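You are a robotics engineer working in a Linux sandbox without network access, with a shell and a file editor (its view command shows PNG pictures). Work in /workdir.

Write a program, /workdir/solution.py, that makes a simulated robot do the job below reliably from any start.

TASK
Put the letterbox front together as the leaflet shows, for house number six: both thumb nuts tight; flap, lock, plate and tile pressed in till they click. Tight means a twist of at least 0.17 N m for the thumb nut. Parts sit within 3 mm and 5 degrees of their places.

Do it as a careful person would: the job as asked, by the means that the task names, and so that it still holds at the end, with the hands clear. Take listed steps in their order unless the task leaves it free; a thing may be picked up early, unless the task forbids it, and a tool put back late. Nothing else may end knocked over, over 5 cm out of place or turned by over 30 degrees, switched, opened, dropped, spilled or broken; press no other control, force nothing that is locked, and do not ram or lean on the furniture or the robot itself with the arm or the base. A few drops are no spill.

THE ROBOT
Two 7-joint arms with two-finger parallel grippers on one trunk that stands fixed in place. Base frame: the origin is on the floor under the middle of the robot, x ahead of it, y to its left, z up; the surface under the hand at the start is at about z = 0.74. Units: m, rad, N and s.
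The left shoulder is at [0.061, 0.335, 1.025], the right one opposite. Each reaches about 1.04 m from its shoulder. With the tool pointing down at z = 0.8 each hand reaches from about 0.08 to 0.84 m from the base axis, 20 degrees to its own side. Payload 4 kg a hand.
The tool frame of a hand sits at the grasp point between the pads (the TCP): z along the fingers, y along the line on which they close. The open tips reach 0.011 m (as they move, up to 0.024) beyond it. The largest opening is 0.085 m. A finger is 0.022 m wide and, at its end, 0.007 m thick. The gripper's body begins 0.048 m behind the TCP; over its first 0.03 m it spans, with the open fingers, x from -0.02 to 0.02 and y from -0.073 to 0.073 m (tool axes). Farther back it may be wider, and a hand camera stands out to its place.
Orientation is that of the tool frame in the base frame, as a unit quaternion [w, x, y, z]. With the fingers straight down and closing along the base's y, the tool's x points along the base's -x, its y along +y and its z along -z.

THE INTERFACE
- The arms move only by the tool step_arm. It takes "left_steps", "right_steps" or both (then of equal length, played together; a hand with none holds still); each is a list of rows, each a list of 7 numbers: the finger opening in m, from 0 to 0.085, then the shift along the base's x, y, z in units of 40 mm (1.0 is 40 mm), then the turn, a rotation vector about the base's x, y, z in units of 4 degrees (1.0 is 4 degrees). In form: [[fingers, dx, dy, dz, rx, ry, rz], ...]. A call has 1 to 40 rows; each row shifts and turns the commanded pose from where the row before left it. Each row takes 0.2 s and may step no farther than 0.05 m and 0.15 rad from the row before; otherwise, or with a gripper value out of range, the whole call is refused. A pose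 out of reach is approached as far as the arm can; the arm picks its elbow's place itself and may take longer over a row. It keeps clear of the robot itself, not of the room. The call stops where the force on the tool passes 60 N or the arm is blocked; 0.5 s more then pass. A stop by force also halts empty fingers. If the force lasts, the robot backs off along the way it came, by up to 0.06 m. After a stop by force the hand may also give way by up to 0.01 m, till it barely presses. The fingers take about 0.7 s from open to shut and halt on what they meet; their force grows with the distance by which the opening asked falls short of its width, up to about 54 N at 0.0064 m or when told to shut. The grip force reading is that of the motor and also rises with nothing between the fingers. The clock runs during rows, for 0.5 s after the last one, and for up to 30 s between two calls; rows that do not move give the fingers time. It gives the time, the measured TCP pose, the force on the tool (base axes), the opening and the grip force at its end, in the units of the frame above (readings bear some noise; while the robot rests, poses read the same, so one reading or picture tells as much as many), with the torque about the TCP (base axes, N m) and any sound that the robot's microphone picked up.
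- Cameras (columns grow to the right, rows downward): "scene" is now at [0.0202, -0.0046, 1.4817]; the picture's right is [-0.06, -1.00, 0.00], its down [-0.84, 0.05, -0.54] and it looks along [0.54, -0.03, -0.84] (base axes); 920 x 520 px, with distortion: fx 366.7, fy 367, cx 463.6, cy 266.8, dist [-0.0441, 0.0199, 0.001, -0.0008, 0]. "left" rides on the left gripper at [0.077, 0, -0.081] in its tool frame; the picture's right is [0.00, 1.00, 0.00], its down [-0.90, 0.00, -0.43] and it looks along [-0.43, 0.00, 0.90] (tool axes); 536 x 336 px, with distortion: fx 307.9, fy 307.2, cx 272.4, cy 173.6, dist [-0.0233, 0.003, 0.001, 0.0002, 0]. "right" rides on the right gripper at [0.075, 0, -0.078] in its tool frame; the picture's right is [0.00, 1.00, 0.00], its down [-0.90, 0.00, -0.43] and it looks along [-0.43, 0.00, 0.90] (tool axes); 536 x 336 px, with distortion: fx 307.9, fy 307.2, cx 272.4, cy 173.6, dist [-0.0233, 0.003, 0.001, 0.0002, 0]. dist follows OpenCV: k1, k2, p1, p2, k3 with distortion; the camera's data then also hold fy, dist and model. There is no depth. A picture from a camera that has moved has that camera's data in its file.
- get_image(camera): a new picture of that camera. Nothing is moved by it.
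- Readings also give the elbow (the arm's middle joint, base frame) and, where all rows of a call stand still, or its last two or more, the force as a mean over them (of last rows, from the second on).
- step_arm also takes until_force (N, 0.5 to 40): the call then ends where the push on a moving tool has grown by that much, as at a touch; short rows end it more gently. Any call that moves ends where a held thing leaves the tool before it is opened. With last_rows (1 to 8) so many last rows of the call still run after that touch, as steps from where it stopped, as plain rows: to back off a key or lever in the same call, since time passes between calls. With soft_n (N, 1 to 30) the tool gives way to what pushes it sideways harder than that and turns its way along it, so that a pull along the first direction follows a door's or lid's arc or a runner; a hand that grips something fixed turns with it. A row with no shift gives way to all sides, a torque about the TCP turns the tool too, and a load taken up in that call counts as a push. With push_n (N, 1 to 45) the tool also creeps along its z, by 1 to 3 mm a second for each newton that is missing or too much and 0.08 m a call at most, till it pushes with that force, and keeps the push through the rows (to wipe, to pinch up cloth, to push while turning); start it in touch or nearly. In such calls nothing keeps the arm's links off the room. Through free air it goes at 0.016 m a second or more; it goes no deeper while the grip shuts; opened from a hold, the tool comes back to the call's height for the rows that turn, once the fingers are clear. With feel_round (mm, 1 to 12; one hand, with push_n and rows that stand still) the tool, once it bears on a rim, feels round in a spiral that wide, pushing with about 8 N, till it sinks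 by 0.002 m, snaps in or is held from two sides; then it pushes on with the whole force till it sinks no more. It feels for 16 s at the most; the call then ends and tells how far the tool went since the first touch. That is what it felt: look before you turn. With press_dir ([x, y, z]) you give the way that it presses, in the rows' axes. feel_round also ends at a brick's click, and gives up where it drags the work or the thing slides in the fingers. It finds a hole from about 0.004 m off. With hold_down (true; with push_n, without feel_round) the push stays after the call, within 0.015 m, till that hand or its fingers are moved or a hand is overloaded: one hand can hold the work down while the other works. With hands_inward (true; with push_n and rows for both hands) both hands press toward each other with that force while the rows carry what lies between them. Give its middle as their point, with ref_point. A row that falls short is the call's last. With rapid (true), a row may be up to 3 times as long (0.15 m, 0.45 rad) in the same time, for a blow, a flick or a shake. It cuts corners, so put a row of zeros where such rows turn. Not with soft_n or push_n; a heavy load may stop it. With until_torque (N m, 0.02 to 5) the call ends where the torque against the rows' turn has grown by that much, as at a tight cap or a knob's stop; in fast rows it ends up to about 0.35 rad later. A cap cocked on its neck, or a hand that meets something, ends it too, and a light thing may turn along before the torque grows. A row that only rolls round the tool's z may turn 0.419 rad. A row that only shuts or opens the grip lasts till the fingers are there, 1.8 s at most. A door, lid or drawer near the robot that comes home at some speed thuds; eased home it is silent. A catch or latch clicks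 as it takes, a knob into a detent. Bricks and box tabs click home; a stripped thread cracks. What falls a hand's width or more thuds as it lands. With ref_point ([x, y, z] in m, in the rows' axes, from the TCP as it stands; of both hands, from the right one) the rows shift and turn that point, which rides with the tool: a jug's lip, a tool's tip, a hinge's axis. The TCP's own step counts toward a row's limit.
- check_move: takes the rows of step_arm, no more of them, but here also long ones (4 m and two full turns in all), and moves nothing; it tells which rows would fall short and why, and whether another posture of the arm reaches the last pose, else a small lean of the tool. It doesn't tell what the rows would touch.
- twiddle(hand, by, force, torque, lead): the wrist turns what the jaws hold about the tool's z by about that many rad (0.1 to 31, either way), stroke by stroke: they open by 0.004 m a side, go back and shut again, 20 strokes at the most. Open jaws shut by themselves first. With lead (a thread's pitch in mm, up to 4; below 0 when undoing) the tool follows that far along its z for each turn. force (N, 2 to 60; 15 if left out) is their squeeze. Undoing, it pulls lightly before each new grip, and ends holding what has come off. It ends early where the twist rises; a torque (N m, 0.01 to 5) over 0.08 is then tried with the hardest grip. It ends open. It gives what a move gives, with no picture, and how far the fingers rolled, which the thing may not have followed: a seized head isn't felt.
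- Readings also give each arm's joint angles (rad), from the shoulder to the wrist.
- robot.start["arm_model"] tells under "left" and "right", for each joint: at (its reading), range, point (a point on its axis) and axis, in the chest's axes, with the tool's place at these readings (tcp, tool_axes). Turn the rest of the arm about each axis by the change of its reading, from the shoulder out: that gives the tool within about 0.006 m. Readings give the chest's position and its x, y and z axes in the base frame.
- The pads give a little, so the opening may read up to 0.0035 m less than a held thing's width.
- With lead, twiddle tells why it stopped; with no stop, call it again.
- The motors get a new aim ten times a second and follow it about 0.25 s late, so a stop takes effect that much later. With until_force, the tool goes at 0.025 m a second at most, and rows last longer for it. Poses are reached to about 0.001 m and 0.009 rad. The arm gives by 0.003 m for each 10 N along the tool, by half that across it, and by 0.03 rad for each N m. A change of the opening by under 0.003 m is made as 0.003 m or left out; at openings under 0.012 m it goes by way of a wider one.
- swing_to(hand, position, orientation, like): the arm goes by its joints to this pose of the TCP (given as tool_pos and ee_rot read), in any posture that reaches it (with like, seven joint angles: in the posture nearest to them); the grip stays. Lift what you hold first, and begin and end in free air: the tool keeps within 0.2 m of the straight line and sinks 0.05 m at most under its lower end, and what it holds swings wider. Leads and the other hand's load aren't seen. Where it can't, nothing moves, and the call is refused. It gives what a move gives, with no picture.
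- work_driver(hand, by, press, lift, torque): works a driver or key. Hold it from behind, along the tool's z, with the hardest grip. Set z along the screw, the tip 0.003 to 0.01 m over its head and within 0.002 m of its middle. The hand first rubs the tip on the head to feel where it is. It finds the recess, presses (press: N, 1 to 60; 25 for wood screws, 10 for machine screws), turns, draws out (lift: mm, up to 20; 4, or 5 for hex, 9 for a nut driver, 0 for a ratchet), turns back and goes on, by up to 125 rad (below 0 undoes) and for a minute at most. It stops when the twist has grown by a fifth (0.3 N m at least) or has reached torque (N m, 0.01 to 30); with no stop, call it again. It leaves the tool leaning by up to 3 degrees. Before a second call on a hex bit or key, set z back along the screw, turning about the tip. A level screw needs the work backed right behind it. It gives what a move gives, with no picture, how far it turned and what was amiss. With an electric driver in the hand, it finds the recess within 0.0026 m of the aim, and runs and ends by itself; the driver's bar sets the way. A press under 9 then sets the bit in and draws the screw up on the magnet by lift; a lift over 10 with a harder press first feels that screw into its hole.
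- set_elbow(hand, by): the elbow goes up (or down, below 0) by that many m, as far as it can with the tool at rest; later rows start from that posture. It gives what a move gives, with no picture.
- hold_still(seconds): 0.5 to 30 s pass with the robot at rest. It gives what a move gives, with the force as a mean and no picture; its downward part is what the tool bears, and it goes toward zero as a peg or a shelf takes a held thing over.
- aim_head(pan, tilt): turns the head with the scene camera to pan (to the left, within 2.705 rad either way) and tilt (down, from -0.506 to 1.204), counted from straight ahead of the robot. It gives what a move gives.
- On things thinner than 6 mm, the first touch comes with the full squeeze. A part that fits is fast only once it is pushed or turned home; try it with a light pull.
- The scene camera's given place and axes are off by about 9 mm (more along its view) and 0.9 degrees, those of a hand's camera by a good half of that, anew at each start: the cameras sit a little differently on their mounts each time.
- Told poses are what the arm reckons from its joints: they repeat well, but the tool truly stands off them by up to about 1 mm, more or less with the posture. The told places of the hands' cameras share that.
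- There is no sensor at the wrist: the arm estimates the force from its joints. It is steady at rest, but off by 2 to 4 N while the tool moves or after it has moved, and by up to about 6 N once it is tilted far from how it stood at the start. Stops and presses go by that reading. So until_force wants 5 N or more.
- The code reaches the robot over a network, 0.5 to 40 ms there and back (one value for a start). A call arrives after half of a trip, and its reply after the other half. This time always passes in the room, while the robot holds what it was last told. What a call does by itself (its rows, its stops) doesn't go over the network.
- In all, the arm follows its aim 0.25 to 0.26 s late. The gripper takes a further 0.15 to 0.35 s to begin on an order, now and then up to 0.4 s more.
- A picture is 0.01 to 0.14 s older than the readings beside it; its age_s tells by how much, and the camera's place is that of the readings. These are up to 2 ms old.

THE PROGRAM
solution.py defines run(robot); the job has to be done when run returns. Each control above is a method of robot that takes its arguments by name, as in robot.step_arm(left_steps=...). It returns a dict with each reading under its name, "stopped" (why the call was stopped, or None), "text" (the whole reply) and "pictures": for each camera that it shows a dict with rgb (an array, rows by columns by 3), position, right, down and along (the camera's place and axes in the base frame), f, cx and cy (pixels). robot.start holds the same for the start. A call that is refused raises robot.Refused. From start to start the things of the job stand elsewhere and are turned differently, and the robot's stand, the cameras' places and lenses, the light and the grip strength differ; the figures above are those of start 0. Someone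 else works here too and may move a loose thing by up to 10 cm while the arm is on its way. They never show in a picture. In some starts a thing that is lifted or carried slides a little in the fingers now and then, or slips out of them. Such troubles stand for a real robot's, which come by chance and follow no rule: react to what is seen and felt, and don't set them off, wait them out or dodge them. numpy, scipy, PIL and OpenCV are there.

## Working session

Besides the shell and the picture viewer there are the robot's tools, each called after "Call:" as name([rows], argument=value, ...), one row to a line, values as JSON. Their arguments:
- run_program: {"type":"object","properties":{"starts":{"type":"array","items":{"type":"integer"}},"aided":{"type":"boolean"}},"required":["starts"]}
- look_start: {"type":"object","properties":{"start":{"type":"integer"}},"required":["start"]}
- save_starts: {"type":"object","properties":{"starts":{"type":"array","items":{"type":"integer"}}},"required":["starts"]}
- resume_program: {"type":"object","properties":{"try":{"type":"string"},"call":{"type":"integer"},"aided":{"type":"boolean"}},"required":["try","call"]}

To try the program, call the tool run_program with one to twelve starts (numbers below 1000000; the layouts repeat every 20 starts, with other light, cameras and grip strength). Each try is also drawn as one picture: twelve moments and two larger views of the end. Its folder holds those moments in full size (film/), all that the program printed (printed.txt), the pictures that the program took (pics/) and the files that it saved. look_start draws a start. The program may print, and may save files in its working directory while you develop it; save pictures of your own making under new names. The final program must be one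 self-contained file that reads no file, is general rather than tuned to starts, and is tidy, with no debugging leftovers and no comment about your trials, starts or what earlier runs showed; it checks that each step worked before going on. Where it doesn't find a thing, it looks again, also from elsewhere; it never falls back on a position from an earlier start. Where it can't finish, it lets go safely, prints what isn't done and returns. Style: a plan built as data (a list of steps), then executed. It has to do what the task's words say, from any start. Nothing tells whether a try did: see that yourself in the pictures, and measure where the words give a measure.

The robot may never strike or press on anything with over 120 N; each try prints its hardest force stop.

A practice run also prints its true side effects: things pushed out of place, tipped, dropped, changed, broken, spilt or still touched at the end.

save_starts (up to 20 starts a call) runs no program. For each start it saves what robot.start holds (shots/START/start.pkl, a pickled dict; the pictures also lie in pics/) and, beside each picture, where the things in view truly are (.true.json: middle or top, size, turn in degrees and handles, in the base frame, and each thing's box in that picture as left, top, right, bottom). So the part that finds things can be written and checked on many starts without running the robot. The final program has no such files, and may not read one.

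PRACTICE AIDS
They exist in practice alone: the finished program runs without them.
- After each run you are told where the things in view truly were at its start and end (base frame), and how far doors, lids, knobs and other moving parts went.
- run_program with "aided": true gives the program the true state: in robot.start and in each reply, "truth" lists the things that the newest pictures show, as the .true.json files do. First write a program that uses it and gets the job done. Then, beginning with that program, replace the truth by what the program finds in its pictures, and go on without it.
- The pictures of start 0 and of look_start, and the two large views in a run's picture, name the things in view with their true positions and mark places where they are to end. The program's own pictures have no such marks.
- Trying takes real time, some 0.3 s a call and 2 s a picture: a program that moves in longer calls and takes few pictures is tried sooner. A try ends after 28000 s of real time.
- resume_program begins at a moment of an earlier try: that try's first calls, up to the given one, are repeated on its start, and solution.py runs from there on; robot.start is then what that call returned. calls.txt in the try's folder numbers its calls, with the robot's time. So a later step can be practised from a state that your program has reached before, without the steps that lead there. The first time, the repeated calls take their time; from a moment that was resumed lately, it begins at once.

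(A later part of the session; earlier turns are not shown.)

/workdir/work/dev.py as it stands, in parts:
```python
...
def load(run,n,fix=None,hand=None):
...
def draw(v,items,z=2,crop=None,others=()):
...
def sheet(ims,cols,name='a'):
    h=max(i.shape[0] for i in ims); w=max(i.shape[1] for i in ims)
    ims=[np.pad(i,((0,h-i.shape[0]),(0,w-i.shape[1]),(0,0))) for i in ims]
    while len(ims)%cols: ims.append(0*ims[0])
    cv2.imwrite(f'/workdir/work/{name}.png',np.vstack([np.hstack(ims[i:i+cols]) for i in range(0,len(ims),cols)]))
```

Call:
run_program(starts=[30,31,41,46], aided=true)

```text
start 30: the program ran to its end; ended at 901 s after 352 calls; force stops 1, the hardest at 60 N; side effects: none; picture: runs/017_start30/film.png
truly, at the start (base frame, m): letterbox frame middle [0.485, -0.031, 0.757], turned -94.0 degrees; letterbox hatch middle [0.589, 0.249, 0.753], turned -68.0 degrees; face panel middle [0.439, 0.277, 0.756], turned -91.0 degrees; slot flap middle [0.323, -0.045, 0.75], turned -94.0 degrees; thumb nut middle [0.499, -0.296, 0.75], turned 3.0 degrees; thumb nut middle [0.416, -0.299, 0.75], turned -105.0 degrees; lock barrel middle [0.355, -0.28, 0.751], turned -114.0 degrees; mail plate middle [0.661, 0.018, 0.747], turned -144.0 degrees; number tile middle [0.433, -0.243, 0.747], turned 170.0 degrees; panel rest middle [0.439, 0.277, 0.746], turned -91.0 degrees; boxwood sprig middle [0.521, 0.45, 0.815], turned -90.0 degrees; letterbox leaflet middle [0.816, 0.053, 0.873], turned -88.0 degrees; boxwood sprig middle [0.601, 0.45, 0.815], turned -90.0 degrees; boxwood sprig middle [0.521, 0.53, 0.815], turned -90.0 degrees; boxwood sprig middle [0.601, 0.53, 0.815], turned -90.0 degrees; sprig block middle [0.56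, 0.49, 0.76], turned -90.0 degrees
truly, at the end (base frame, m): letterbox frame middle [0.539, 0.001, 0.757], turned -56.0 degrees; letterbox hatch middle [0.521, -0.01, 0.779], turned -56.0 degrees; face panel middle [0.512, -0.018, 0.78], turned -56.0 degrees; slot flap middle [0.587, 0.034, 0.777], turned -56.0 degrees; thumb nut middle [0.559, -0.088, 0.794], turned 33.0 degrees; thumb nut middle [0.463, 0.054, 0.794], turned -27.0 degrees; lock barrel middle [0.506, -0.024, 0.781], turned -57.0 degrees; mail plate middle [0.679, 0.026, 0.747], turned -159.0 degrees; number tile middle [0.432, -0.242, 0.747], turned 170.0 degrees; boxwood sprig middle [0.521, 0.45, 0.815], turned -90.0 degrees; boxwood sprig middle [0.521, 0.53, 0.815], turned -90.0 degrees; pot lid middle [0.395, 0.49, 0.762], turned -90.0 degrees; brass pot middle [0.395, 0.64, 0.771], turned -90.0 degrees; boxwood sprig middle [0.601, 0.45, 0.815], turned -90.0 degrees; boxwood sprig middle [0.601, 0.53, 0.815], turned -90.0 degrees; sprig block middle [0.56, 0.49, 0.76], turned -90.0 degrees
[33] FAILED flap the flap is not where it was
[129] FAILED panel the left hand did not get there: stopped in row 4 (left hand): the held thing left the tool; the commanded pose is now the measured one
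[215] FAILED right nut the frame is not where it was
[318] FAILED plate the fingers met something over the plate
[333] FAILED plate the fingers met something over the plate
[350] FAILED plate the fingers met something over the plate
Not done: plate, tile (the fingers met something over the plate).

start 31: the program ran to its end; ended at 105 s after 32 calls; force stops 0; side effects: none; picture: runs/017_start31/film.png
truly, at the start (base frame, m): letterbox frame middle [0.417, 0.102, 0.757], turned -1.0 degrees; letterbox hatch middle [0.485, 0.365, 0.753], turned 78.0 degrees; face panel middle [0.327, 0.359, 0.756], turned -80.0 degrees; slot flap middle [0.236, 0.132, 0.75], turned -86.0 degrees; thumb nut middle [0.35, -0.106, 0.75], turned 70.0 degrees; thumb nut middle [0.363, -0.182, 0.75], turned -77.0 degrees; lock barrel middle [0.252, -0.185, 0.751], turned -46.0 degrees; mail plate middle [0.423, -0.055, 0.747], turned 26.0 degrees; number tile middle [0.532, -0.159, 0.747], turned -169.0 degrees; panel rest middle [0.327, 0.359, 0.746], turned -80.0 degrees; boxwood sprig middle [0.502, 0.55, 0.815], turned -90.0 degrees; boxwood sprig middle [0.422, 0.549, 0.815], turned -90.0 degrees; letterbox leaflet middle [0.73, -0.004, 0.873], turned -86.0 degrees; boxwood sprig middle [0.502, 0.629, 0.815], turned -90.0 degrees; boxwood sprig middle [0.422, 0.629, 0.815], turned -90.0 degrees; sprig block middle [0.46, 0.59, 0.76], turned -90.0 degrees
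truly, at the end (base frame, m): letterbox frame middle [0.417, 0.102, 0.757], turned -1.0 degrees; letterbox hatch middle [0.485, 0.365, 0.753], turned 78.0 degrees; face panel middle [0.327, 0.359, 0.756], turned -80.0 degrees; slot flap middle [0.236, 0.132, 0.75], turned -86.0 degrees; thumb nut middle [0.35, -0.106, 0.75], turned 70.0 degrees; thumb nut middle [0.363, -0.182, 0.75], turned -77.0 degrees; lock barrel middle [0.252, -0.185, 0.751], turned -46.0 degrees; mail plate middle [0.423, -0.055, 0.747], turned 26.0 degrees; number tile middle [0.532, -0.159, 0.747], turned -169.0 degrees; boxwood sprig middle [0.422, 0.549, 0.815], turned -90.0 degrees; boxwood sprig middle [0.422, 0.629, 0.815], turned -90.0 degrees; boxwood sprig middle [0.502, 0.55, 0.815], turned -90.0 degrees; pot lid middle [0.295, 0.59, 0.762], turned -90.0 degrees; boxwood sprig middle [0.502, 0.629, 0.815], turned -90.0 degrees; panel rest middle [0.327, 0.359, 0.746], turned -80.0 degrees; sprig block middle [0.46, 0.59, 0.76], turned -90.0 degrees
[10] FAILED flap the frame is not where the head camera saw it
[18] FAILED flap the frame is not where the head camera saw it
[30] FAILED flap the frame did not stay where it was
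Not done: flap, hatch, panel, left nut, right nut, lock, plate, tile (the frame did not stay where it was).

start 41: the program ran to its end; ended at 873 s after 349 calls; force stops 0; side effects: none; picture: runs/017_start41/film.png
truly, at the start (base frame, m): letterbox frame middle [0.496, -0.036, 0.757], turned 69.0 degrees; letterbox hatch middle [0.639, 0.276, 0.753], turned -76.0 degrees; face panel middle [0.441, 0.237, 0.756], turned -80.0 degrees; slot flap middle [0.704, -0.193, 0.75], turned 95.0 degrees; thumb nut middle [0.409, -0.225, 0.75], turned -65.0 degrees; thumb nut middle [0.514, -0.267, 0.75], turned -126.0 degrees; lock barrel middle [0.637, -0.223, 0.751], turned 151.0 degrees; mail plate middle [0.572, -0.341, 0.747], turned -176.0 degrees; number tile middle [0.594, -0.284, 0.747], turned -39.0 degrees; panel rest middle [0.441, 0.237, 0.746], turned -80.0 degrees; boxwood sprig middle [0.571, 0.45, 0.815], turned -90.0 degrees; boxwood sprig middle [0.651, 0.45, 0.815], turned -90.0 degrees; letterbox leaflet middle [0.873, -0.06, 0.873], turned -94.0 degrees
truly, at the end (base frame, m): letterbox frame middle [0.494, -0.038, 0.757], turned 69.0 degrees; letterbox hatch middle [0.514, -0.046, 0.779], turned 69.0 degrees; face panel middle [0.525, -0.052, 0.78], turned 69.0 degrees; slot flap middle [0.44, -0.017, 0.777], turned 69.0 degrees; thumb nut middle [0.556, 0.029, 0.794], turned -75.0 degrees; thumb nut middle [0.494, -0.131, 0.794], turned -134.0 degrees; lock barrel middle [0.534, -0.051, 0.782], turned -110.0 degrees; mail plate middle [0.503, -0.087, 0.788], turned 69.0 degrees; number tile middle [0.542, -0.009, 0.788], turned 69.0 degrees; pot lid middle [0.445, 0.49, 0.762], turned -90.0 degrees; boxwood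 sprig middle [0.571, 0.45, 0.815], turned -90.0 degrees; boxwood sprig middle [0.571, 0.53, 0.815], turned -90.0 degrees; brass pot middle [0.445, 0.64, 0.771], turned -90.0 degrees; boxwood sprig middle [0.651, 0.45, 0.815], turned -90.0 degrees; boxwood sprig middle [0.651, 0.53, 0.815], turned -90.0 degrees; panel rest middle [0.441, 0.237, 0.746], turned -80.0 degrees
[126] FAILED left nut the nut is not where it was
[303] FAILED tile the fingers did not close on the tile

start 46: the program ran to its end; ended at 189 s after 96 calls; force stops 0; side effects: none; picture: runs/017_start46/film.png
truly, at the start (base frame, m): letterbox frame middle [0.661, -0.031, 0.757], turned 145.0 degrees; letterbox hatch middle [0.905, 0.142, 0.753], turned -118.0 degrees; face panel middle [0.741, 0.263, 0.756], turned -122.0 degrees; slot flap middle [0.501, 0.092, 0.75], turned 41.0 degrees; thumb nut middle [0.435, -0.044, 0.75], turned -165.0 degrees; thumb nut middle [0.382, -0.129, 0.75], turned -154.0 degrees; lock barrel middle [0.52, -0.131, 0.751], turned -134.0 degrees; mail plate middle [0.54, -0.257, 0.747], turned -32.0 degrees; number tile middle [0.657, -0.297, 0.747], turned 37.0 degrees
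truly, at the end (base frame, m): letterbox frame middle [0.661, -0.031, 0.757], turned 145.0 degrees; letterbox hatch middle [0.905, 0.142, 0.753], turned -118.0 degrees; face panel middle [0.741, 0.263, 0.756], turned -122.0 degrees; slot flap middle [0.628, -0.079, 0.777], turned -35.0 degrees; thumb nut middle [0.435, -0.044, 0.75], turned -165.0 degrees; thumb nut middle [0.382, -0.129, 0.75], turned -154.0 degrees; lock barrel middle [0.52, -0.131, 0.751], turned -134.0 degrees; mail plate middle [0.54, -0.257, 0.747], turned -32.0 degrees; number tile middle [0.657, -0.297, 0.747], turned 37.0 degrees
[70] FAILED hatch no hand can take the hatch to its place
[82] FAILED hatch no hand can take the hatch to its place
[94] FAILED hatch no hand can take the hatch to its place
Not done: hatch, panel, left nut, right nut, lock, plate, tile (no hand can take the hatch to its place).
```

```bash
cd /workdir; ls -l --time-style=full-iso runs/017_*/log.txt runs/017_*/solution.py | awk '{print $7,$9}'; grep "^#" runs/017_start30/log.txt | cut -c1-150
```

```text
06:40:41.517124722 runs/017_start30/log.txt
06:23:05.820222729 runs/017_start30/solution.py
06:24:36.450288153 runs/017_start31/log.txt
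06:23:05.618299275 runs/017_start31/solution.py
06:40:31.091328775 runs/017_start41/log.txt
06:23:04.561616269 runs/017_start41/solution.py
06:25:47.418023633 runs/017_start46/log.txt
06:23:06.011136136 runs/017_start46/solution.py
# STEP flap
# spot hatch [574.0 252.0 740.0 0.0 0.0 110.0] 0.96
# spot panel [424.0 279.0 740.0 0.0 0.0 90.0] 0.97
# spot flap [313.0 -42.0 740.0 0.0 0.0 85.0] 0.98
# spot plate [643.0 21.0 740.0 0.0 0.0 40.0] 0.92
# spot tile [421.0 -240.0 740.0 0.0 0.0 170.0] 0.99
# spot nut [409.0 -297.0 740.0 0.0 0.0 -0.0] 0.96
# spot nut [490.0 -291.0 740.0 0.0 0.0 -0.0] 0.96
# spot lock [343.0 -282.0 740.0 0.0 0.0 45.0] 0.76
# calib [495.9 -35.6 745.1 0.1 -0.8 -94.0] 1.00
# calib [495.9 -34.0 745.2 0.1 -0.8 -94.0] 0.97
# calib [474.6 -29.2 744.9 0.2 0.7 -94.1] 0.98
# calib [474.9 -28.2 745.2 0.1 0.7 -94.1] 1.00
# fix [7.8 3.5 8.3] [-0.5 -0.2 -0.4] [485.3 -31.7 740.0 0.0 0.0 -93.8] 0.33
# calib [483.4 -29.7 734.4 0.5 0.1 -93.8] 1.00
# calib [483.1 -29.5 734.7 0.6 0.1 -93.8] 0.98
# calib [486.0 -33.4 733.8 0.2 -0.0 -93.7] 0.97
# calib [485.2 -33.5 734.3 -0.2 -0.1 -93.8] 1.00
# fix [2.6 2.1 -4.9] [-0.2 -0.1 -0.1] [484.3 -31.5 740.0 0.0 0.0 -93.7] 0.42
# chose left 1.53 [(-79, 605, 70)]
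# frame [484.5 -31.5 740.0 0.0 -0.0 -93.7] 1.00
# chose left 1.42 [(-37, 523, 56)]
# sight flap [323.0 -46.0 740.1 0.0 0.0 85.9] 0.88 24
# direct 7.89
# chose left 7.89 [(-39, 470, 39), (-39, 466, 35), (-56, 621, 64), (-56, 613, 59)]
# sight flap [321.4 -41.6 740.1 0.0 -0.0 85.2] 0.32 8
# FAILED flap the flap is not where it was
# spot hatch [574.0 252.0 740.0 0.0 0.0 110.0] 0.96
# spot panel [424.0 279.0 740.0 0.0 0.0 90.0] 0.97
# spot flap [334.0 3.0 740.0 0.0 0.0 85.0] 0.97
# spot plate [643.0 21.0 740.0 0.0 0.0 40.0] 0.92
# spot tile [421.0 -240.0 740.0 0.0 0.0 170.0] 0.99
# spot nut [409.0 -297.0 740.0 0.0 0.0 -0.0] 0.96
# spot nut [490.0 -291.0 740.0 0.0 0.0 -0.0] 0.95
# spot lock [343.0 -282.0 740.0 0.0 0.0 45.0] 0.75
# chose right 1.64 [(-68, 565, 65)]
# frame [485.5 -31.8 739.7 0.0 -0.0 -93.8] 1.00
# chose right 1.54 [(33, 501, 54)]
# sight flap [346.7 2.3 740.1 0.0 0.0 86.1] 0.86 24
# direct 8.22
# chose right 8.22 [(36, 450, 37), (36, 446, 33), (54, 583, 58), (54, 574, 53)]
# sight flap [346.3 2.6 740.1 0.0 0.0 86.1] 0.79 8
# gripped flap [346.3 2.6 740.1 0.0 0.0 86.2] 0.92 offset [-0.3 0.3 -0.3 -0.1 0.1 0.5]
# gripped free [0.1 0.0 -0.0 0.1 -0.2 -0.0] 0.94
# held flap [0.6 -0.0 0.6 0.1 -0.6 -0.2] 0.99
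# held flap [0.6 0.0 0.2 0.1 -0.8 -0.2] 0.94
# base frame [485.5 -32.0 739.8 0.0 -0.0 -93.7] 1.00
# held flap [-0.1 -0.0 0.9 0.1 0.9 -0.0] 0.91
# landed 3.87 [-0.0 -0.5 3.9 -0.1 -0.7 180.0]
# pushed -1.60 [-6.1 -4.8 22.0] -3.80 1
# chose right 1.53 [(52, 610, 65)]
# confirm flap [-1.0 0.4 0.1 0.0 0.0 -0.1] 0.61 None
# STEP hatch
# chose left 1.98 [(-57, 581, 63)]
# sight hatch [588.3 249.2 740.3 -0.0 0.0 112.5] 0.88 24
# contrast -0.86
# sight hatch [588.2 249.2 740.4 0.0 0.0 -67.6] 0.99 2
# direct 6.10
# chose left 6.10 [(-61, 577, 53), (-61, 573, 50), (-54, 592, 60), (-54, 584, 54)]
# sight hatch [588.4 249.2 740.8 -0.0 -0.0 -67.5] 1.00 8
# gripped hatch [588.5 249.4 740.9 -0.0 -0.0 -67.5] 1.00 offset [0.7 0.4 -0.0 0.1 0.1 0.0]
# gripped free [-0.0 -0.0 -0.0 0.0 -0.1 0.0] 1.00
# held hatch [-0.0 -0.0 -0.0 0.0 -0.0 0.0] 0.96
# held hatch [1.5 -0.2 -0.8 0.0 -2.8 -0.2] 0.29
# base frame [484.7 -31.9 740.0 -0.0 0.0 -93.6] 0.98
# held hatch [1.6 -0.1 -0.8 0.0 -2.7 -0.2] 0.48
# landed 10.81 [-0.0 0.6 10.8 -0.4 -0.1 0.4]
# felt 4.17 [-0.2 -0.3 4.2 -0.5 0.2 -0.2]
# held hatch [0.7 -0.1 -1.0 0.0 -3.2 -0.2] 0.35
# base frame [484.3 -31.4 739.9 -0.0 0.0 -93.6] 0.99
# held hatch [0.9 0.0 -0.4 0.0 2.6 0.2] 0.52
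# landed 10.45 [-0.2 -0.3 10.4 -0.3 0.2 -0.2]
# felt 3.17 [0.9 -0.0 3.2 -0.1 -0.2 -0.2]
# chose left 1.48 [(-49, 587, 62)]
# confirm hatch [0.2 -0.1 -0.1 0.0 0.0 -0.1] 0.85 1.74
# STEP panel
# chose left 1.16 [(-76, 433, 49)]
# sight panel [438.4 277.2 752.1 -0.0 -0.0 89.4] 0.58 24
# contrast -1.34
# sight panel [438.4 277.2 752.2 0.0 0.0 -90.6] 0.92 2
# direct 7.15
# chose left 7.15 [(-82, 392, 31), (-82, 386, 25), (-51, 548, 54), (-51, 540, 48)]
# sight panel [438.3 277.4 752.4 0.0 0.0 -90.5] 0.90 8
# gripped panel [438.0 277.3 752.5 0.0 0.0 -90.3] 0.85 offset [0.8 -0.1 0.1 0.1 0.2 -0.0]
# gripped free [-0.1 -0.0 0.5 0.0 0.4 0.0] 0.83
# held panel [-0.0 -0.0 0.0 0.0 -0.1 0.0] 0.77
# FAILED panel the left hand did not get there: stopped in row 4 (left hand): the held thing left the tool; the commanded pose is now the measured one
# spot panel [424.0 252.0 740.0 0.0 0.0 95.0] 0.95
# spot plate [643.0 21.0 740.0 0.0 0.0 40.0] 0.92
# spot tile [421.0 -240.0 740.0 0.0 0.0 170.0] 0.99
# spot nut [409.0 -297.0 740.0 0.0 0.0 -0.0] 0.96
# spot nut [490.0 -291.0 740.0 0.0 0.0 -0.0] 0.95
# spot lock [346.0 -282.0 740.0 0.0 0.0 45.0] 0.73
# chose right 1.65 [(-68, 567, 65)]
# frame [485.4 -31.6 740.0 -0.0 -0.0 -93.7] 0.98
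# chose left 1.46 [(103, 420, 48)]
# sight panel [437.5 250.0 752.2 -0.0 0.0 92.0] 0.54 24
# contrast -0.89
# sight panel [437.5 250.0 752.3 0.0 -0.0 -88.0] 0.98 2
# direct 7.13
# chose left 7.13 [(-75, 396, 31), (-75, 390, 26), (-51, 549, 54), (-51, 540, 48)]
# sight panel [437.9 249.8 752.7 0.0 -0.0 -87.9] 0.91 8
# gripped panel [437.1 250.0 752.7 0.0 -0.0 -87.9] 0.76 offset [0.4 -0.1 0.3 -0.4 -0.2 0.1]
# gripped free [0.0 0.0 -0.0 0.0 -0.1 -0.0] 0.76
# held panel [-0.1 -0.0 -0.2 0.0 -0.0 0.1] 0.80
# held panel [-0.1 0.1 -0.3 0.0 0.2 0.1] 0.86
# base frame [484.2 -30.9 740.0 -0.0 -0.0 -93.6] 0.95
# held panel [-0.2 0.1 -0.3 0.0 0.3 0.1] 0.81
# landed 1.97 [-0.3 1.1 2.0 -0.0 -0.2 0.3]
# chose left 1.46 [(-48, 581, 62)]
# confirm panel [-1.6 0.6 0.3 0.0 0.0 0.1] 0.89 1.10
# STEP left nut
# chose right 1.22 [(-60, 407, 41)]
# sight nut [416.4 -299.7 740.0 0.0 -0.0 -0.0] 1.00 24
# direct 4.81
# chose right 4.81 [(-96, 366, 27), (-96, 361, 21), (-78, 577, 59), (-78, 567, 53)]
# sight nut [416.7 -299.7 740.0 0.0 0.0 0.1] 0.75 8
# gripped nut [417.4 -299.5 740.0 0.0 -0.0 -0.0] 0.44 offset [0.5 0.4 -0.2 0.2 -0.2 -0.1]
# gripped free [-0.3 -0.0 0.1 0.0 3.1 -0.0] 0.59
# held nut [-0.2 -0.0 -0.4 0.0 -0.2 0.0] 0.55
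# held nut [-0.4 0.0 -0.4 -0.0 0.2 -0.0] 0.52
# base panel [451.2 -28.0 775.1 -0.0 0.0 -93.7] 0.63
# held nut [-0.4 -0.0 -1.1 -0.0 -0.0 -0.0] 0.32
# base panel [451.1 -28.1 775.0 -0.0 -0.0 -93.6] 0.64
# landed 6.79 [0.3 0.0 6.8 0.3 0.1 149.9]
# twiddled ['head pan, tilt: [0.0, 0.949]', 'fingers rolled: 14.661', 'strokes: 6'] 30.20
# twiddled ['stopped: the force on the tool passed its limit at 60 N (the readings are from after the stop); the commanded pose is now the measured on
# twiddled ['stops so far: 1, the hardest at 60 N', 'fingers rolled: 14.608', 'strokes: 7'] 32.80
# twiddled ['fingers rolled: 2.635', 'strokes: 3', 'stopped: the twist at the wrist rose to the torque asked for'] 32.90
# chose right 1.58 [(-105, 575, 62)]
# confirm left nut [-3.2 1.9 0.0 -0.0 0.0 0.0] 0.50 None
# STEP right nut
# chose right 1.21 [(-91, 467, 47)]
# sight nut [500.0 -295.9 740.0 -0.0 -0.0 -0.0] 0.98 24
# direct 4.30
# chose right 4.30 [(-35, 448, 36), (-35, 444, 32), (-34, 467, 47), (-34, 455, 39)]
# sight nut [500.2 -296.2 740.0 -0.0 0.0 0.0] 0.65 8
# gripped nut [500.3 -295.8 740.0 0.0 0.0 0.0] 0.45 offset [-0.3 0.8 0.1 0.0 0.2 -0.1]
# gripped free [-0.5 -0.0 0.3 0.0 1.9 -0.0] 0.76
# held nut [0.0 0.0 0.0 0.0 0.1 -0.0] 0.76
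# held nut [0.3 0.0 -0.1 -0.0 -1.3 -0.0] 0.45
# base panel [449.1 -28.5 775.0 0.0 -0.0 -94.5] 0.09
# FAILED right nut the frame is not where it was
# spot plate [424.0 -240.0 740.0 0.0 0.0 85.0] 0.43
# spot tile [490.0 -294.0 740.0 0.0 0.0 75.0] 0.40
# spot nut [490.0 -291.0 740.0 0.0 0.0 -0.0] 0.94
# spot lock [343.0 -279.0 740.0 0.0 0.0 75.0] 0.72
# chose right 1.78 [(-58, 630, 73)]
# frame [539.1 0.6 739.8 -0.0 -0.0 -55.8] 0.81
# chose right 1.22 [(-61, 483, 49)]
# sight nut [500.6 -296.1 740.0 0.0 -0.0 0.0] 0.96 24
# direct 4.63
# chose right 4.63 [(-5, 449, 36), (-5, 444, 32), (8, 575, 59), (8, 565, 53)]
# sight nut [500.6 -295.9 740.0 0.0 0.0 0.0] 0.83 8
# gripped nut [500.6 -295.2 740.1 -0.0 0.0 -0.0] 0.70 offset [-0.5 0.4 0.7 0.1 0.5 -0.3]
# gripped free [-0.2 0.0 0.0 -0.0 1.1 0.0] 0.74
# held nut [-0.3 0.0 -0.3 -0.0 0.2 0.0] 0.76
# held nut [0.0 0.1 0.1 -0.0 0.8 0.0] 0.48
# base panel [508.6 -17.8 775.0 -0.0 0.0 -55.0] 0.45
# held nut [-0.1 -0.0 -0.4 0.0 -0.2 -0.0] 0.27
# base panel [508.2 -17.5 775.0 -0.0 0.0 -54.9] 0.51
# landed 9.83 [0.3 -0.1 9.8 -0.1 -0.1 90.1]
# felt 4.73 [1.6 0.7 4.7 -0.1 -0.6 89.7]
# twiddled ['stops so far: 1, the hardest at 60 N', 'fingers rolled: 16.057', 'strokes: 6'] 27.60
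# twiddled ['stops so far: 1, the hardest at 60 N', 'fingers rolled: 12.566', 'strokes: 5'] 25.80
# twiddled ['fingers rolled: 8.762', 'strokes: 5', 'stopped: the twist at the wrist rose to the torque asked for'] 25.70
# chose right 1.61 [(-78, 588, 64)]
# confirm right nut [2.2 0.4 0.0 -0.0 0.0 -0.0] 0.35 None
# STEP lock
# chose right 0.85 [(-79, 339, 36)]
# sight lock [357.0 -280.7 740.0 0.0 0.0 -114.6] 0.66 24
# direct 4.42
# chose right 4.42 [(-128, 481, 70), (-128, 483, 67), (-89, 577, 65), (-89, 571, 60)]
# sight lock [355.7 -280.7 740.0 0.0 0.0 -114.4] 0.62 8
# gripped lock [355.9 -280.8 740.0 -0.0 -0.0 -114.1] 0.52 offset [-0.9 -0.1 -0.2 0.1 0.1 -0.0]
# gripped free [0.2 0.1 -1.0 -0.0 -1.2 0.0] 0.64
# held lock [-1.0 0.1 1.1 -0.0 2.9 -0.0] 0.62
# held lock [-0.6 0.0 1.4 -0.0 1.4 -0.0] 0.71
# base panel [511.5 -16.7 775.2 0.0 0.0 -55.6] 0.80
# held lock [-0.6 -0.0 1.9 0.0 0.5 -0.0] 0.67
# base panel [511.1 -16.2 775.4 0.0 -0.0 -55.6] 0.66
# landed 8.33 [0.0 -0.5 8.3 -0.3 -0.1 -0.1]
# chose right 1.41 [(-87, 562, 57)]
# base panel [512.1 -17.1 775.2 0.0 0.0 -55.7] 0.83
# keyway 5.00 0.52
# chose right 8.51 [(34, 554, 52), (29, 554, 52)]
# chose right 1.48 [(28, 592, 61)]
# base panel [511.4 -18.0 775.1 0.0 -0.0 -55.9] 0.70
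# keyway -1.00 0.53
# pushed 0.50 [-4.5 -2.3 13.9] -6.10 1
# chose right 1.49 [(28, 596, 63)]
# confirm lock [-1.0 0.2 -0.0 -0.0 -0.0 -0.1] 1.00 None
# STEP plate
# chose right 1.13 [(38, 440, 44)]
# sight plate [437.5 -246.4 740.0 0.0 0.0 80.4] 0.67 24
# contrast -0.08
# sight plate [437.5 -246.4 740.0 -0.0 -0.0 -99.6] 0.67 2
# direct 7.31
# chose right 7.31 [(67, 396, 30), (67, 390, 25), (85, 578, 59), (85, 569, 53)]
# sight plate [437.7 -246.6 740.0 -0.0 -0.0 -99.4] 0.51 8
# FAILED plate the fingers met something over the plate
# spot plate [424.0 -237.0 740.0 0.0 0.0 85.0] 0.44
# spot tile [724.0 -144.0 740.0 0.0 0.0 75.0] 0.40
# chose right 1.78 [(-58, 630, 73)]
# frame [539.7 1.1 740.0 -0.0 -0.0 -55.8] 0.80
# chose right 1.10 [(-74, 424, 43)]
# sight plate [438.8 -240.4 740.0 0.0 -0.0 80.3] 0.63 24
# contrast 0.08
# sight plate [438.8 -240.4 740.0 0.0 -0.0 80.3] 0.64 2
# direct 8.05
# chose right 8.05 [(66, 398, 31), (66, 393, 26), (-95, 579, 59), (-95, 570, 53)]
# sight plate [437.2 -247.1 740.0 0.0 -0.0 80.5] 0.57 8
# FAILED plate the fingers met something over the plate
# spot plate [424.0 -237.0 740.0 0.0 0.0 85.0] 0.44
# spot tile [724.0 -144.0 740.0 0.0 0.0 75.0] 0.40
# chose left 1.77 [(67, 618, 72)]
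# frame [538.8 1.1 740.4 0.0 -0.0 -55.7] 0.82
# chose right 1.31 [(-74, 425, 43)]
# sight plate [437.2 -245.0 740.0 0.0 0.0 80.4] 0.52 24
# contrast -0.02
# sight plate [437.2 -245.0 740.0 -0.0 -0.0 -99.5] 0.53 2
# direct 7.31
# chose right 7.31 [(67, 396, 30), (67, 390, 25), (85, 578, 59), (85, 569, 53)]
# sight plate [436.9 -246.9 740.0 -0.0 -0.0 -99.4] 0.57 8
# FAILED plate the fingers met something over the plate
```

View /workdir/runs/017_start30/film.png

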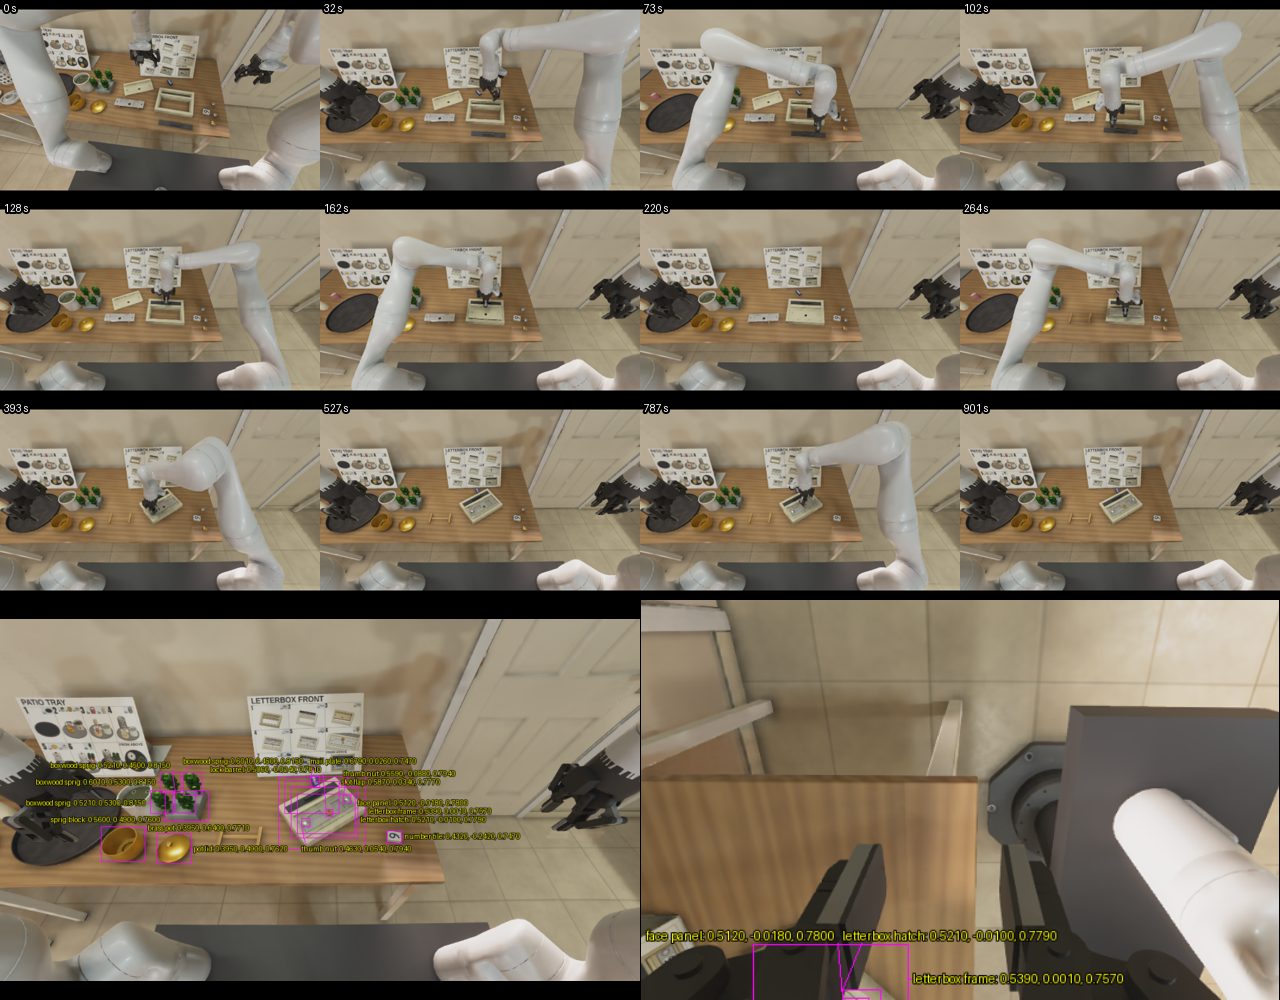

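```bash
cd /workdir && grep -n -B6 -A3 "twidd" runs/017_start30/log.txt | cut -c1-420 | head -70; grep twiddle runs/017_start30/calls.txt | cut -c1-300
```

```text
295-# held nut [-0.4 -0.0 -1.1 -0.0 -0.0 -0.0] 0.32
296-# base panel [451.1 -28.1 775.0 -0.0 -0.0 -93.6] 0.64
297-  [191] 299.6 step_ r  [456.6 57.3 825.5 0.2 -0.0 146.4] F [-0.6, 0.4, 0.2] w 24.1 j [0.5 0.8 -0.4 1.4 0.4 1.0 -1.6] 
298-  [192] 300.5 step_ r  [456.7 57.0 824.3 0.2 -0.0 146.4] F [0.6, 0.1, 0.6] w 24.1 j [0.5 0.8 -0.4 1.4 0.4 1.0 -1.6] 
299-  [193] 302.2 step_ r {'until_force': 6} [456.7 56.9 815.8 0.2 -0.0 146.4] F [-1.0, 0.3, 0.2] w 24.1 j [0.5 0.9 -0.4 1.4 0.4 1.0 -1.7] ["stopped in row 6 (right hand): the force on the tool changed by as much as was asked; the commanded pose now lies on the row's lin"]
300-# landed 6.79 [0.3 0.0 6.8 0.3 0.1 149.9]
301:  [194] 364.2 twidd r {'by': 20.0, 'force': 20, 'torque': 0.28, 'lead': 1.0} [456.4 56.2 813.2 0.7 0.3 26.1] F [-0.7, 0.3, 0.9] w 37.3 j [1.1 0.9 0.7 1.4 -0.6 1.0 -3.0] ['fingers rolled: 14.661', 'strokes: 6']
302:# twiddled ['head pan, tilt: [0.0, 0.949]', 'fingers rolled: 14.661', 'strokes: 6'] 30.20
303:  [195] 392.9 twidd r {'by': 20.0, 'force': 20, 'torque': 0.28, 'lead': 1.0} [459.4 56.3 815.6 -0.2 -1.0 129.3] F [3.3, -1.6, 3.7] w 24.1 j [0.9 0.8 0.2 1.4 -0.2 0.9 -1.5] ['stops so far: 1, the hardest at 60 N', 'stopped: the force on the tool passed its limit at 60 N (the readings are from after the stop); the commanded pose is now the meas', 'fingers rolled: 4.259', 'strokes: 3']
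304:# twiddled ['stopped: the force on the tool passed its limit at 60 N (the readings are from after the stop); the commanded pose is now the measured one', 'fingers rolled: 4.259', 'strokes: 3'] 32.60
305:  [196] 465.8 twidd r {'by': 20.0, 'force': 20, 'torque': 0.28, 'lead': 1.0} [460.5 55.8 815.8 1.6 0.1 39.3] F [-1.6, 1.1, 0.9] w 36.0 j [1.1 0.9 0.6 1.4 -0.6 1.0 -2.8] ['stops so far: 1, the hardest at 60 N', 'fingers rolled: 14.608', 'strokes: 7']
306:# twiddled ['stops so far: 1, the hardest at 60 N', 'fingers rolled: 14.608', 'strokes: 7'] 32.80
307:  [197] 492.6 twidd r {'by': 20.0, 'force': 20, 'torque': 0.28, 'lead': 1.0} [460.4 56.6 815.9 0.9 -1.2 108.2] F [1.2, 0.6, 0.1] w 36.0 j [0.9 0.8 0.3 1.4 -0.3 1.0 -1.8] ['stops so far: 1, the hardest at 60 N', 'fingers rolled: 2.635', 'strokes: 3', 'stopped: the twist at the wrist rose to the torque asked for']
308:# twiddled ['fingers rolled: 2.635', 'strokes: 3', 'stopped: the twist at the wrist rose to the torque asked for'] 32.90
309-  [198] 493.9 step_ r  [460.4 56.7 861.0 0.9 -1.2 108.2] F [-0.7, 1.5, 0.6] w 36.0 j [0.9 0.8 0.3 1.4 -0.3 1.1 -1.8] ['stops so far: 1, the hardest at 60 N']
310-# chose right 1.58 [(-105, 575, 62)]
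311-  [200] 496.3 step_ r  [472.3 25.8 893.4 -0.1 -0.1 116.4] F [-0.1, 0.6, -0.2] w 85.1 j [0.9 0.7 0.3 1.4 -0.2 1.1 -1.6] ['stops so far: 1, the hardest at 60 N']
--
383-  [246] 558.1 step_ r  [557.5 -87.4 824.1 0.2 0.7 -144.6] F [-0.9, 1.4, -0.2] w 24.8 j [0.1 0.9 -0.8 1.4 0.7 1.1 -0.3] ['stops so far: 1, the hardest at 60 N']
384-  [247] 559.1 step_ r  [558.5 -88.0 822.8 0.2 0.7 -144.6] F [0.4, 0.8, -0.2] w 24.8 j [0.1 0.9 -0.8 1.4 0.7 1.1 -0.3] ['stops so far: 1, the hardest at 60 N']
385-  [248] 560.5 step_ r {'until_force': 6} [558.1 -88.3 817.9 0.2 0.7 -144.6] F [-0.4, -0.6, 2.3] w 24.8 j [0.1 0.9 -0.8 1.4 0.7 1.1 -0.3] ['stops so far: 1, the hardest at 60 N', "stopped in row 4 (right hand): the force on the tool changed by as much as was asked; the commanded pose now lies on the row's lin"]
386-# landed 9.83 [0.3 -0.1 9.8 -0.1 -0.1 90.1]
387-  [249] 569.5 step_ r {'push_n': 12, 'feel_round': 3, 'press_dir': [0, 0, -1]} [559.3 -89.0 812.8 0.2 1.1 -144.9] F [-2.3, 0.3, 0.5] w 24.1 j [0.1 0.9 -0.7 1.4 0.7 1.0 -0.3] ['the right tool went since the first touch: [0.0013, -0.0009, -0.0054]', 'stops so far: 1, the hardest at 60 N', 'stopped in row 3 (right hand): it sank and bears again, or is held from two sides; the commanded pose is now the measured one']
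388-# felt 4.73 [1.6 0.7 4.7 -0.1 -0.6 89.7]
389:  [250] 632.7 twidd r {'by': 20.0, 'force': 20, 'torque': 0.28, 'lead': 1.0} [558.4 -88.4 810.6 -0.9 -1.4 14.7] F [-0.8, 0.1, 0.6] w 36.0 j [0.8 0.9 0.7 1.5 -0.6 1.0 -2.9] ['stops so far: 1, the hardest at 60 N', 'fingers rolled: 16.057', 'strokes: 6']
390:# twiddled ['stops so far: 1, the hardest at 60 N', 'fingers rolled: 16.057', 'strokes: 6'] 27.60
391:  [251] 692.4 twidd r {'by': 20.0, 'force': 20, 'torque': 0.28, 'lead': 1.0} [558.4 -88.6 808.8 -1.1 -1.0 14.3] F [0.0, 0.6, 0.4] w 36.0 j [0.9 0.9 0.7 1.5 -0.7 1.0 -2.9] ['stops so far: 1, the hardest at 60 N', 'fingers rolled: 12.566', 'strokes: 5']
392:# twiddled ['stops so far: 1, the hardest at 60 N', 'fingers rolled: 12.566', 'strokes: 5'] 25.80
393:  [252] 746.5 twidd r {'by': 20.0, 'force': 20, 'torque': 0.28, 'lead': 1.0} [558.6 -88.3 808.7 -0.5 0.8 78.6] F [-0.1, 0.4, 0.9] w 36.0 j [0.7 0.9 0.5 1.4 -0.4 1.0 -1.9] ['stops so far: 1, the hardest at 60 N', 'fingers rolled: 8.762', 'strokes: 5', 'stopped: the twist at the wrist rose to the torque asked for']
394:# twiddled ['fingers rolled: 8.762', 'strokes: 5', 'stopped: the twist at the wrist rose to the torque asked for'] 25.70
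395-  [253] 747.9 step_ r  [558.3 -88.6 853.7 -0.5 0.8 78.6] F [1.5, 1.6, 0.6] w 36.0 j [0.7 0.8 0.5 1.4 -0.4 1.1 -1.9] ['stops so far: 1, the hardest at 60 N']
396-# chose right 1.61 [(-78, 588, 64)]
397-  [255] 751.2 step_ r  [578.1 -117.1 893.1 -0.3 0.1 125.2] F [-0.8, 2.2, -0.5] w 84.8 j [0.6 0.7 0.3 1.3 -0.2 1.1 -1.2] ['stops so far: 1, the hardest at 60 N']
194 364.2 s twiddle
195 392.9 s twiddle
196 465.8 s twiddle
197 492.6 s twiddle
250 632.7 s twiddle
251 692.4 s twiddle
252 746.5 s twiddle
```

```bash
cd /workdir && grep "^#" runs/017_start31/log.txt | cut -c1-150 | grep -v "spot"; echo; grep "^#" runs/017_start46/log.txt | cut -c1-150 | head -60
```

```text
# STEP flap
# calib [427.8 95.7 753.7 0.1 -0.2 -0.3] 1.00
# calib [412.9 93.0 739.6 0.2 -0.2 -0.3] 0.59
# FAILED flap the frame is not where the head camera saw it
# calib [427.8 95.5 753.7 0.1 -0.2 -0.3] 1.00
# calib [412.8 92.9 739.4 0.2 -0.2 -0.3] 0.60
# FAILED flap the frame is not where the head camera saw it
# calib [427.9 95.7 753.9 0.1 -0.2 -0.3] 1.00
# calib [413.0 92.9 739.3 0.2 -0.3 -0.3] 0.60
# calib [407.8 108.6 753.9 0.1 0.0 -0.3] 0.99
# calib [407.4 108.6 753.4 -0.0 0.1 -0.3] 1.00
# fix [-0.3 1.3 13.9] [-0.7 -0.2 1.5] [414.3 101.6 740.0 0.0 0.0 -2.0] 7.61
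# FAILED flap the frame did not stay where it was

# STEP flap
# spot hatch [901.0 147.0 740.0 0.0 0.0 60.0] 0.92
# spot panel [736.0 267.0 740.0 0.0 0.0 60.0] 0.94
# spot flap [496.0 96.0 740.0 0.0 0.0 40.0] 0.99
# spot plate [532.0 -249.0 740.0 0.0 0.0 145.0] 0.81
# spot tile [649.0 -291.0 740.0 0.0 0.0 35.0] 0.95
# spot nut [433.0 -39.0 740.0 0.0 0.0 -0.0] 0.99
# spot nut [379.0 -123.0 740.0 0.0 0.0 -0.0] 0.98
# spot lock [517.0 -129.0 740.0 0.0 0.0 45.0] 0.83
# calib [662.2 -33.2 741.9 0.0 0.3 145.6] 1.00
# calib [662.0 -32.9 741.9 0.0 0.2 145.6] 0.99
# calib [660.3 -29.0 741.8 0.1 -0.1 145.6] 0.99
# calib [659.6 -28.6 741.7 0.1 -0.1 145.6] 1.00
# fix [-0.5 0.6 2.6] [-0.2 0.1 0.0] [661.0 -30.9 740.0 0.0 0.0 145.6] 0.21
# calib [664.8 -35.0 740.2 0.3 -0.1 146.2] 0.99
# calib [664.9 -35.2 740.3 0.2 -0.0 146.2] 0.91
# calib [656.0 -25.9 739.6 -0.1 0.2 146.2] 0.93
# calib [656.3 -25.8 739.7 -0.0 0.2 146.2] 0.99
# fix [-6.0 -1.0 -0.8] [0.1 -0.0 0.3] [660.4 -30.4 740.0 0.0 0.0 145.9] 0.23
# chose left 2.56 [(-90, 700, 83)]
# frame [660.3 -30.6 740.0 0.0 0.0 146.0] 1.00
# chose left 1.53 [(-107, 537, 57)]
# sight flap [501.0 91.7 740.0 -0.0 -0.0 41.8] 0.93 24
# direct 8.90
# chose left 9.35 [(71, 497, 40), (71, 492, 36), (2, 668, 64), (2, 661, 59)]
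# sight flap [501.3 91.8 739.9 -0.0 0.0 41.9] 0.93 8
# gripped flap [501.1 91.5 739.8 -0.0 0.0 42.3] 0.94 offset [0.6 -0.1 0.0 -0.0 0.0 0.3]
# gripped free [-0.4 -0.1 -0.4 -0.0 0.6 0.0] 0.90
# held flap [0.9 0.1 0.2 -0.1 -1.6 -0.0] 0.93
# held flap [0.6 0.2 1.1 -0.1 -1.3 0.1] 0.95
# base frame [659.7 -30.7 739.9 0.0 -0.0 145.9] 1.00
# held flap [1.2 0.3 1.7 -0.0 -2.3 0.2] 0.87
# landed 1.49 [-0.6 -0.2 1.5 0.1 0.0 179.9]
# pushed 0.50 [-8.8 9.8 27.7] -1.50 1
# chose left 4.30 [(2, 711, 80)]
# confirm flap [-1.3 -1.4 -0.0 -0.0 -0.0 -0.0] 0.50 None
# STEP hatch
# chose left 5.21 [(69, 702, 55)]
# sight hatch [910.2 138.8 740.3 0.0 0.0 62.8] 0.82 24
# contrast -0.45
# sight hatch [904.3 141.8 740.5 -0.0 -0.0 -117.2] 1.00 2
# direct 40.00
# FAILED hatch no hand can take the hatch to its place
# spot hatch [901.0 147.0 740.0 0.0 0.0 60.0] 0.92
# spot panel [736.0 267.0 740.0 0.0 0.0 55.0] 0.94
# spot plate [532.0 -249.0 740.0 0.0 0.0 145.0] 0.82
# spot tile [649.0 -291.0 740.0 0.0 0.0 35.0] 0.94
# spot nut [433.0 -39.0 740.0 0.0 0.0 -0.0] 0.99
# spot nut [379.0 -123.0 740.0 0.0 0.0 -0.0] 0.99
# spot lock [520.0 -129.0 740.0 0.0 0.0 45.0] 0.84
# chose right 2.30 [(-90, 698, 87)]
# frame [661.5 -31.2 739.9 0.0 0.0 145.7] 1.00
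# chose left 5.03 [(69, 700, 54)]
# sight hatch [910.6 138.8 740.1 0.0 0.0 62.8] 0.80 24
# contrast -0.39
# sight hatch [909.8 139.2 740.4 -0.0 -0.0 -117.3] 0.75 2
# direct 40.00
# FAILED hatch no hand can take the hatch to its place
# spot hatch [901.0 147.0 740.0 0.0 0.0 60.0] 0.92
# spot panel [736.0 267.0 740.0 0.0 0.0 60.0] 0.94
```

```bash
cd /workdir && ls runs/017_start30/film; python3 - <<'EOF'
exec(open('/workdir/work/dev.py').read())
fs=sorted(glob.glob('/workdir/runs/017_start30/film/*'))
ims=[cv2.resize(cv2.imread(f)[130:400,330:690],None,fx=2,fy=2,interpolation=cv2.INTER_CUBIC) for f in fs if any(k in f for k in ('07_','08_','09_'))][:2]
ims+= [draw(load('017_start30',n),[],z=1.34) for n in (190,201)]
sheet(ims,2)
EOF
```

```text
00_0s.png
01_32s.png
02_73s.png
03_102s.png
04_128s.png
05_162s.png
06_220s.png
07_264s.png
08_393s.png
09_527s.png
10_787s.png
11_901s.png
```

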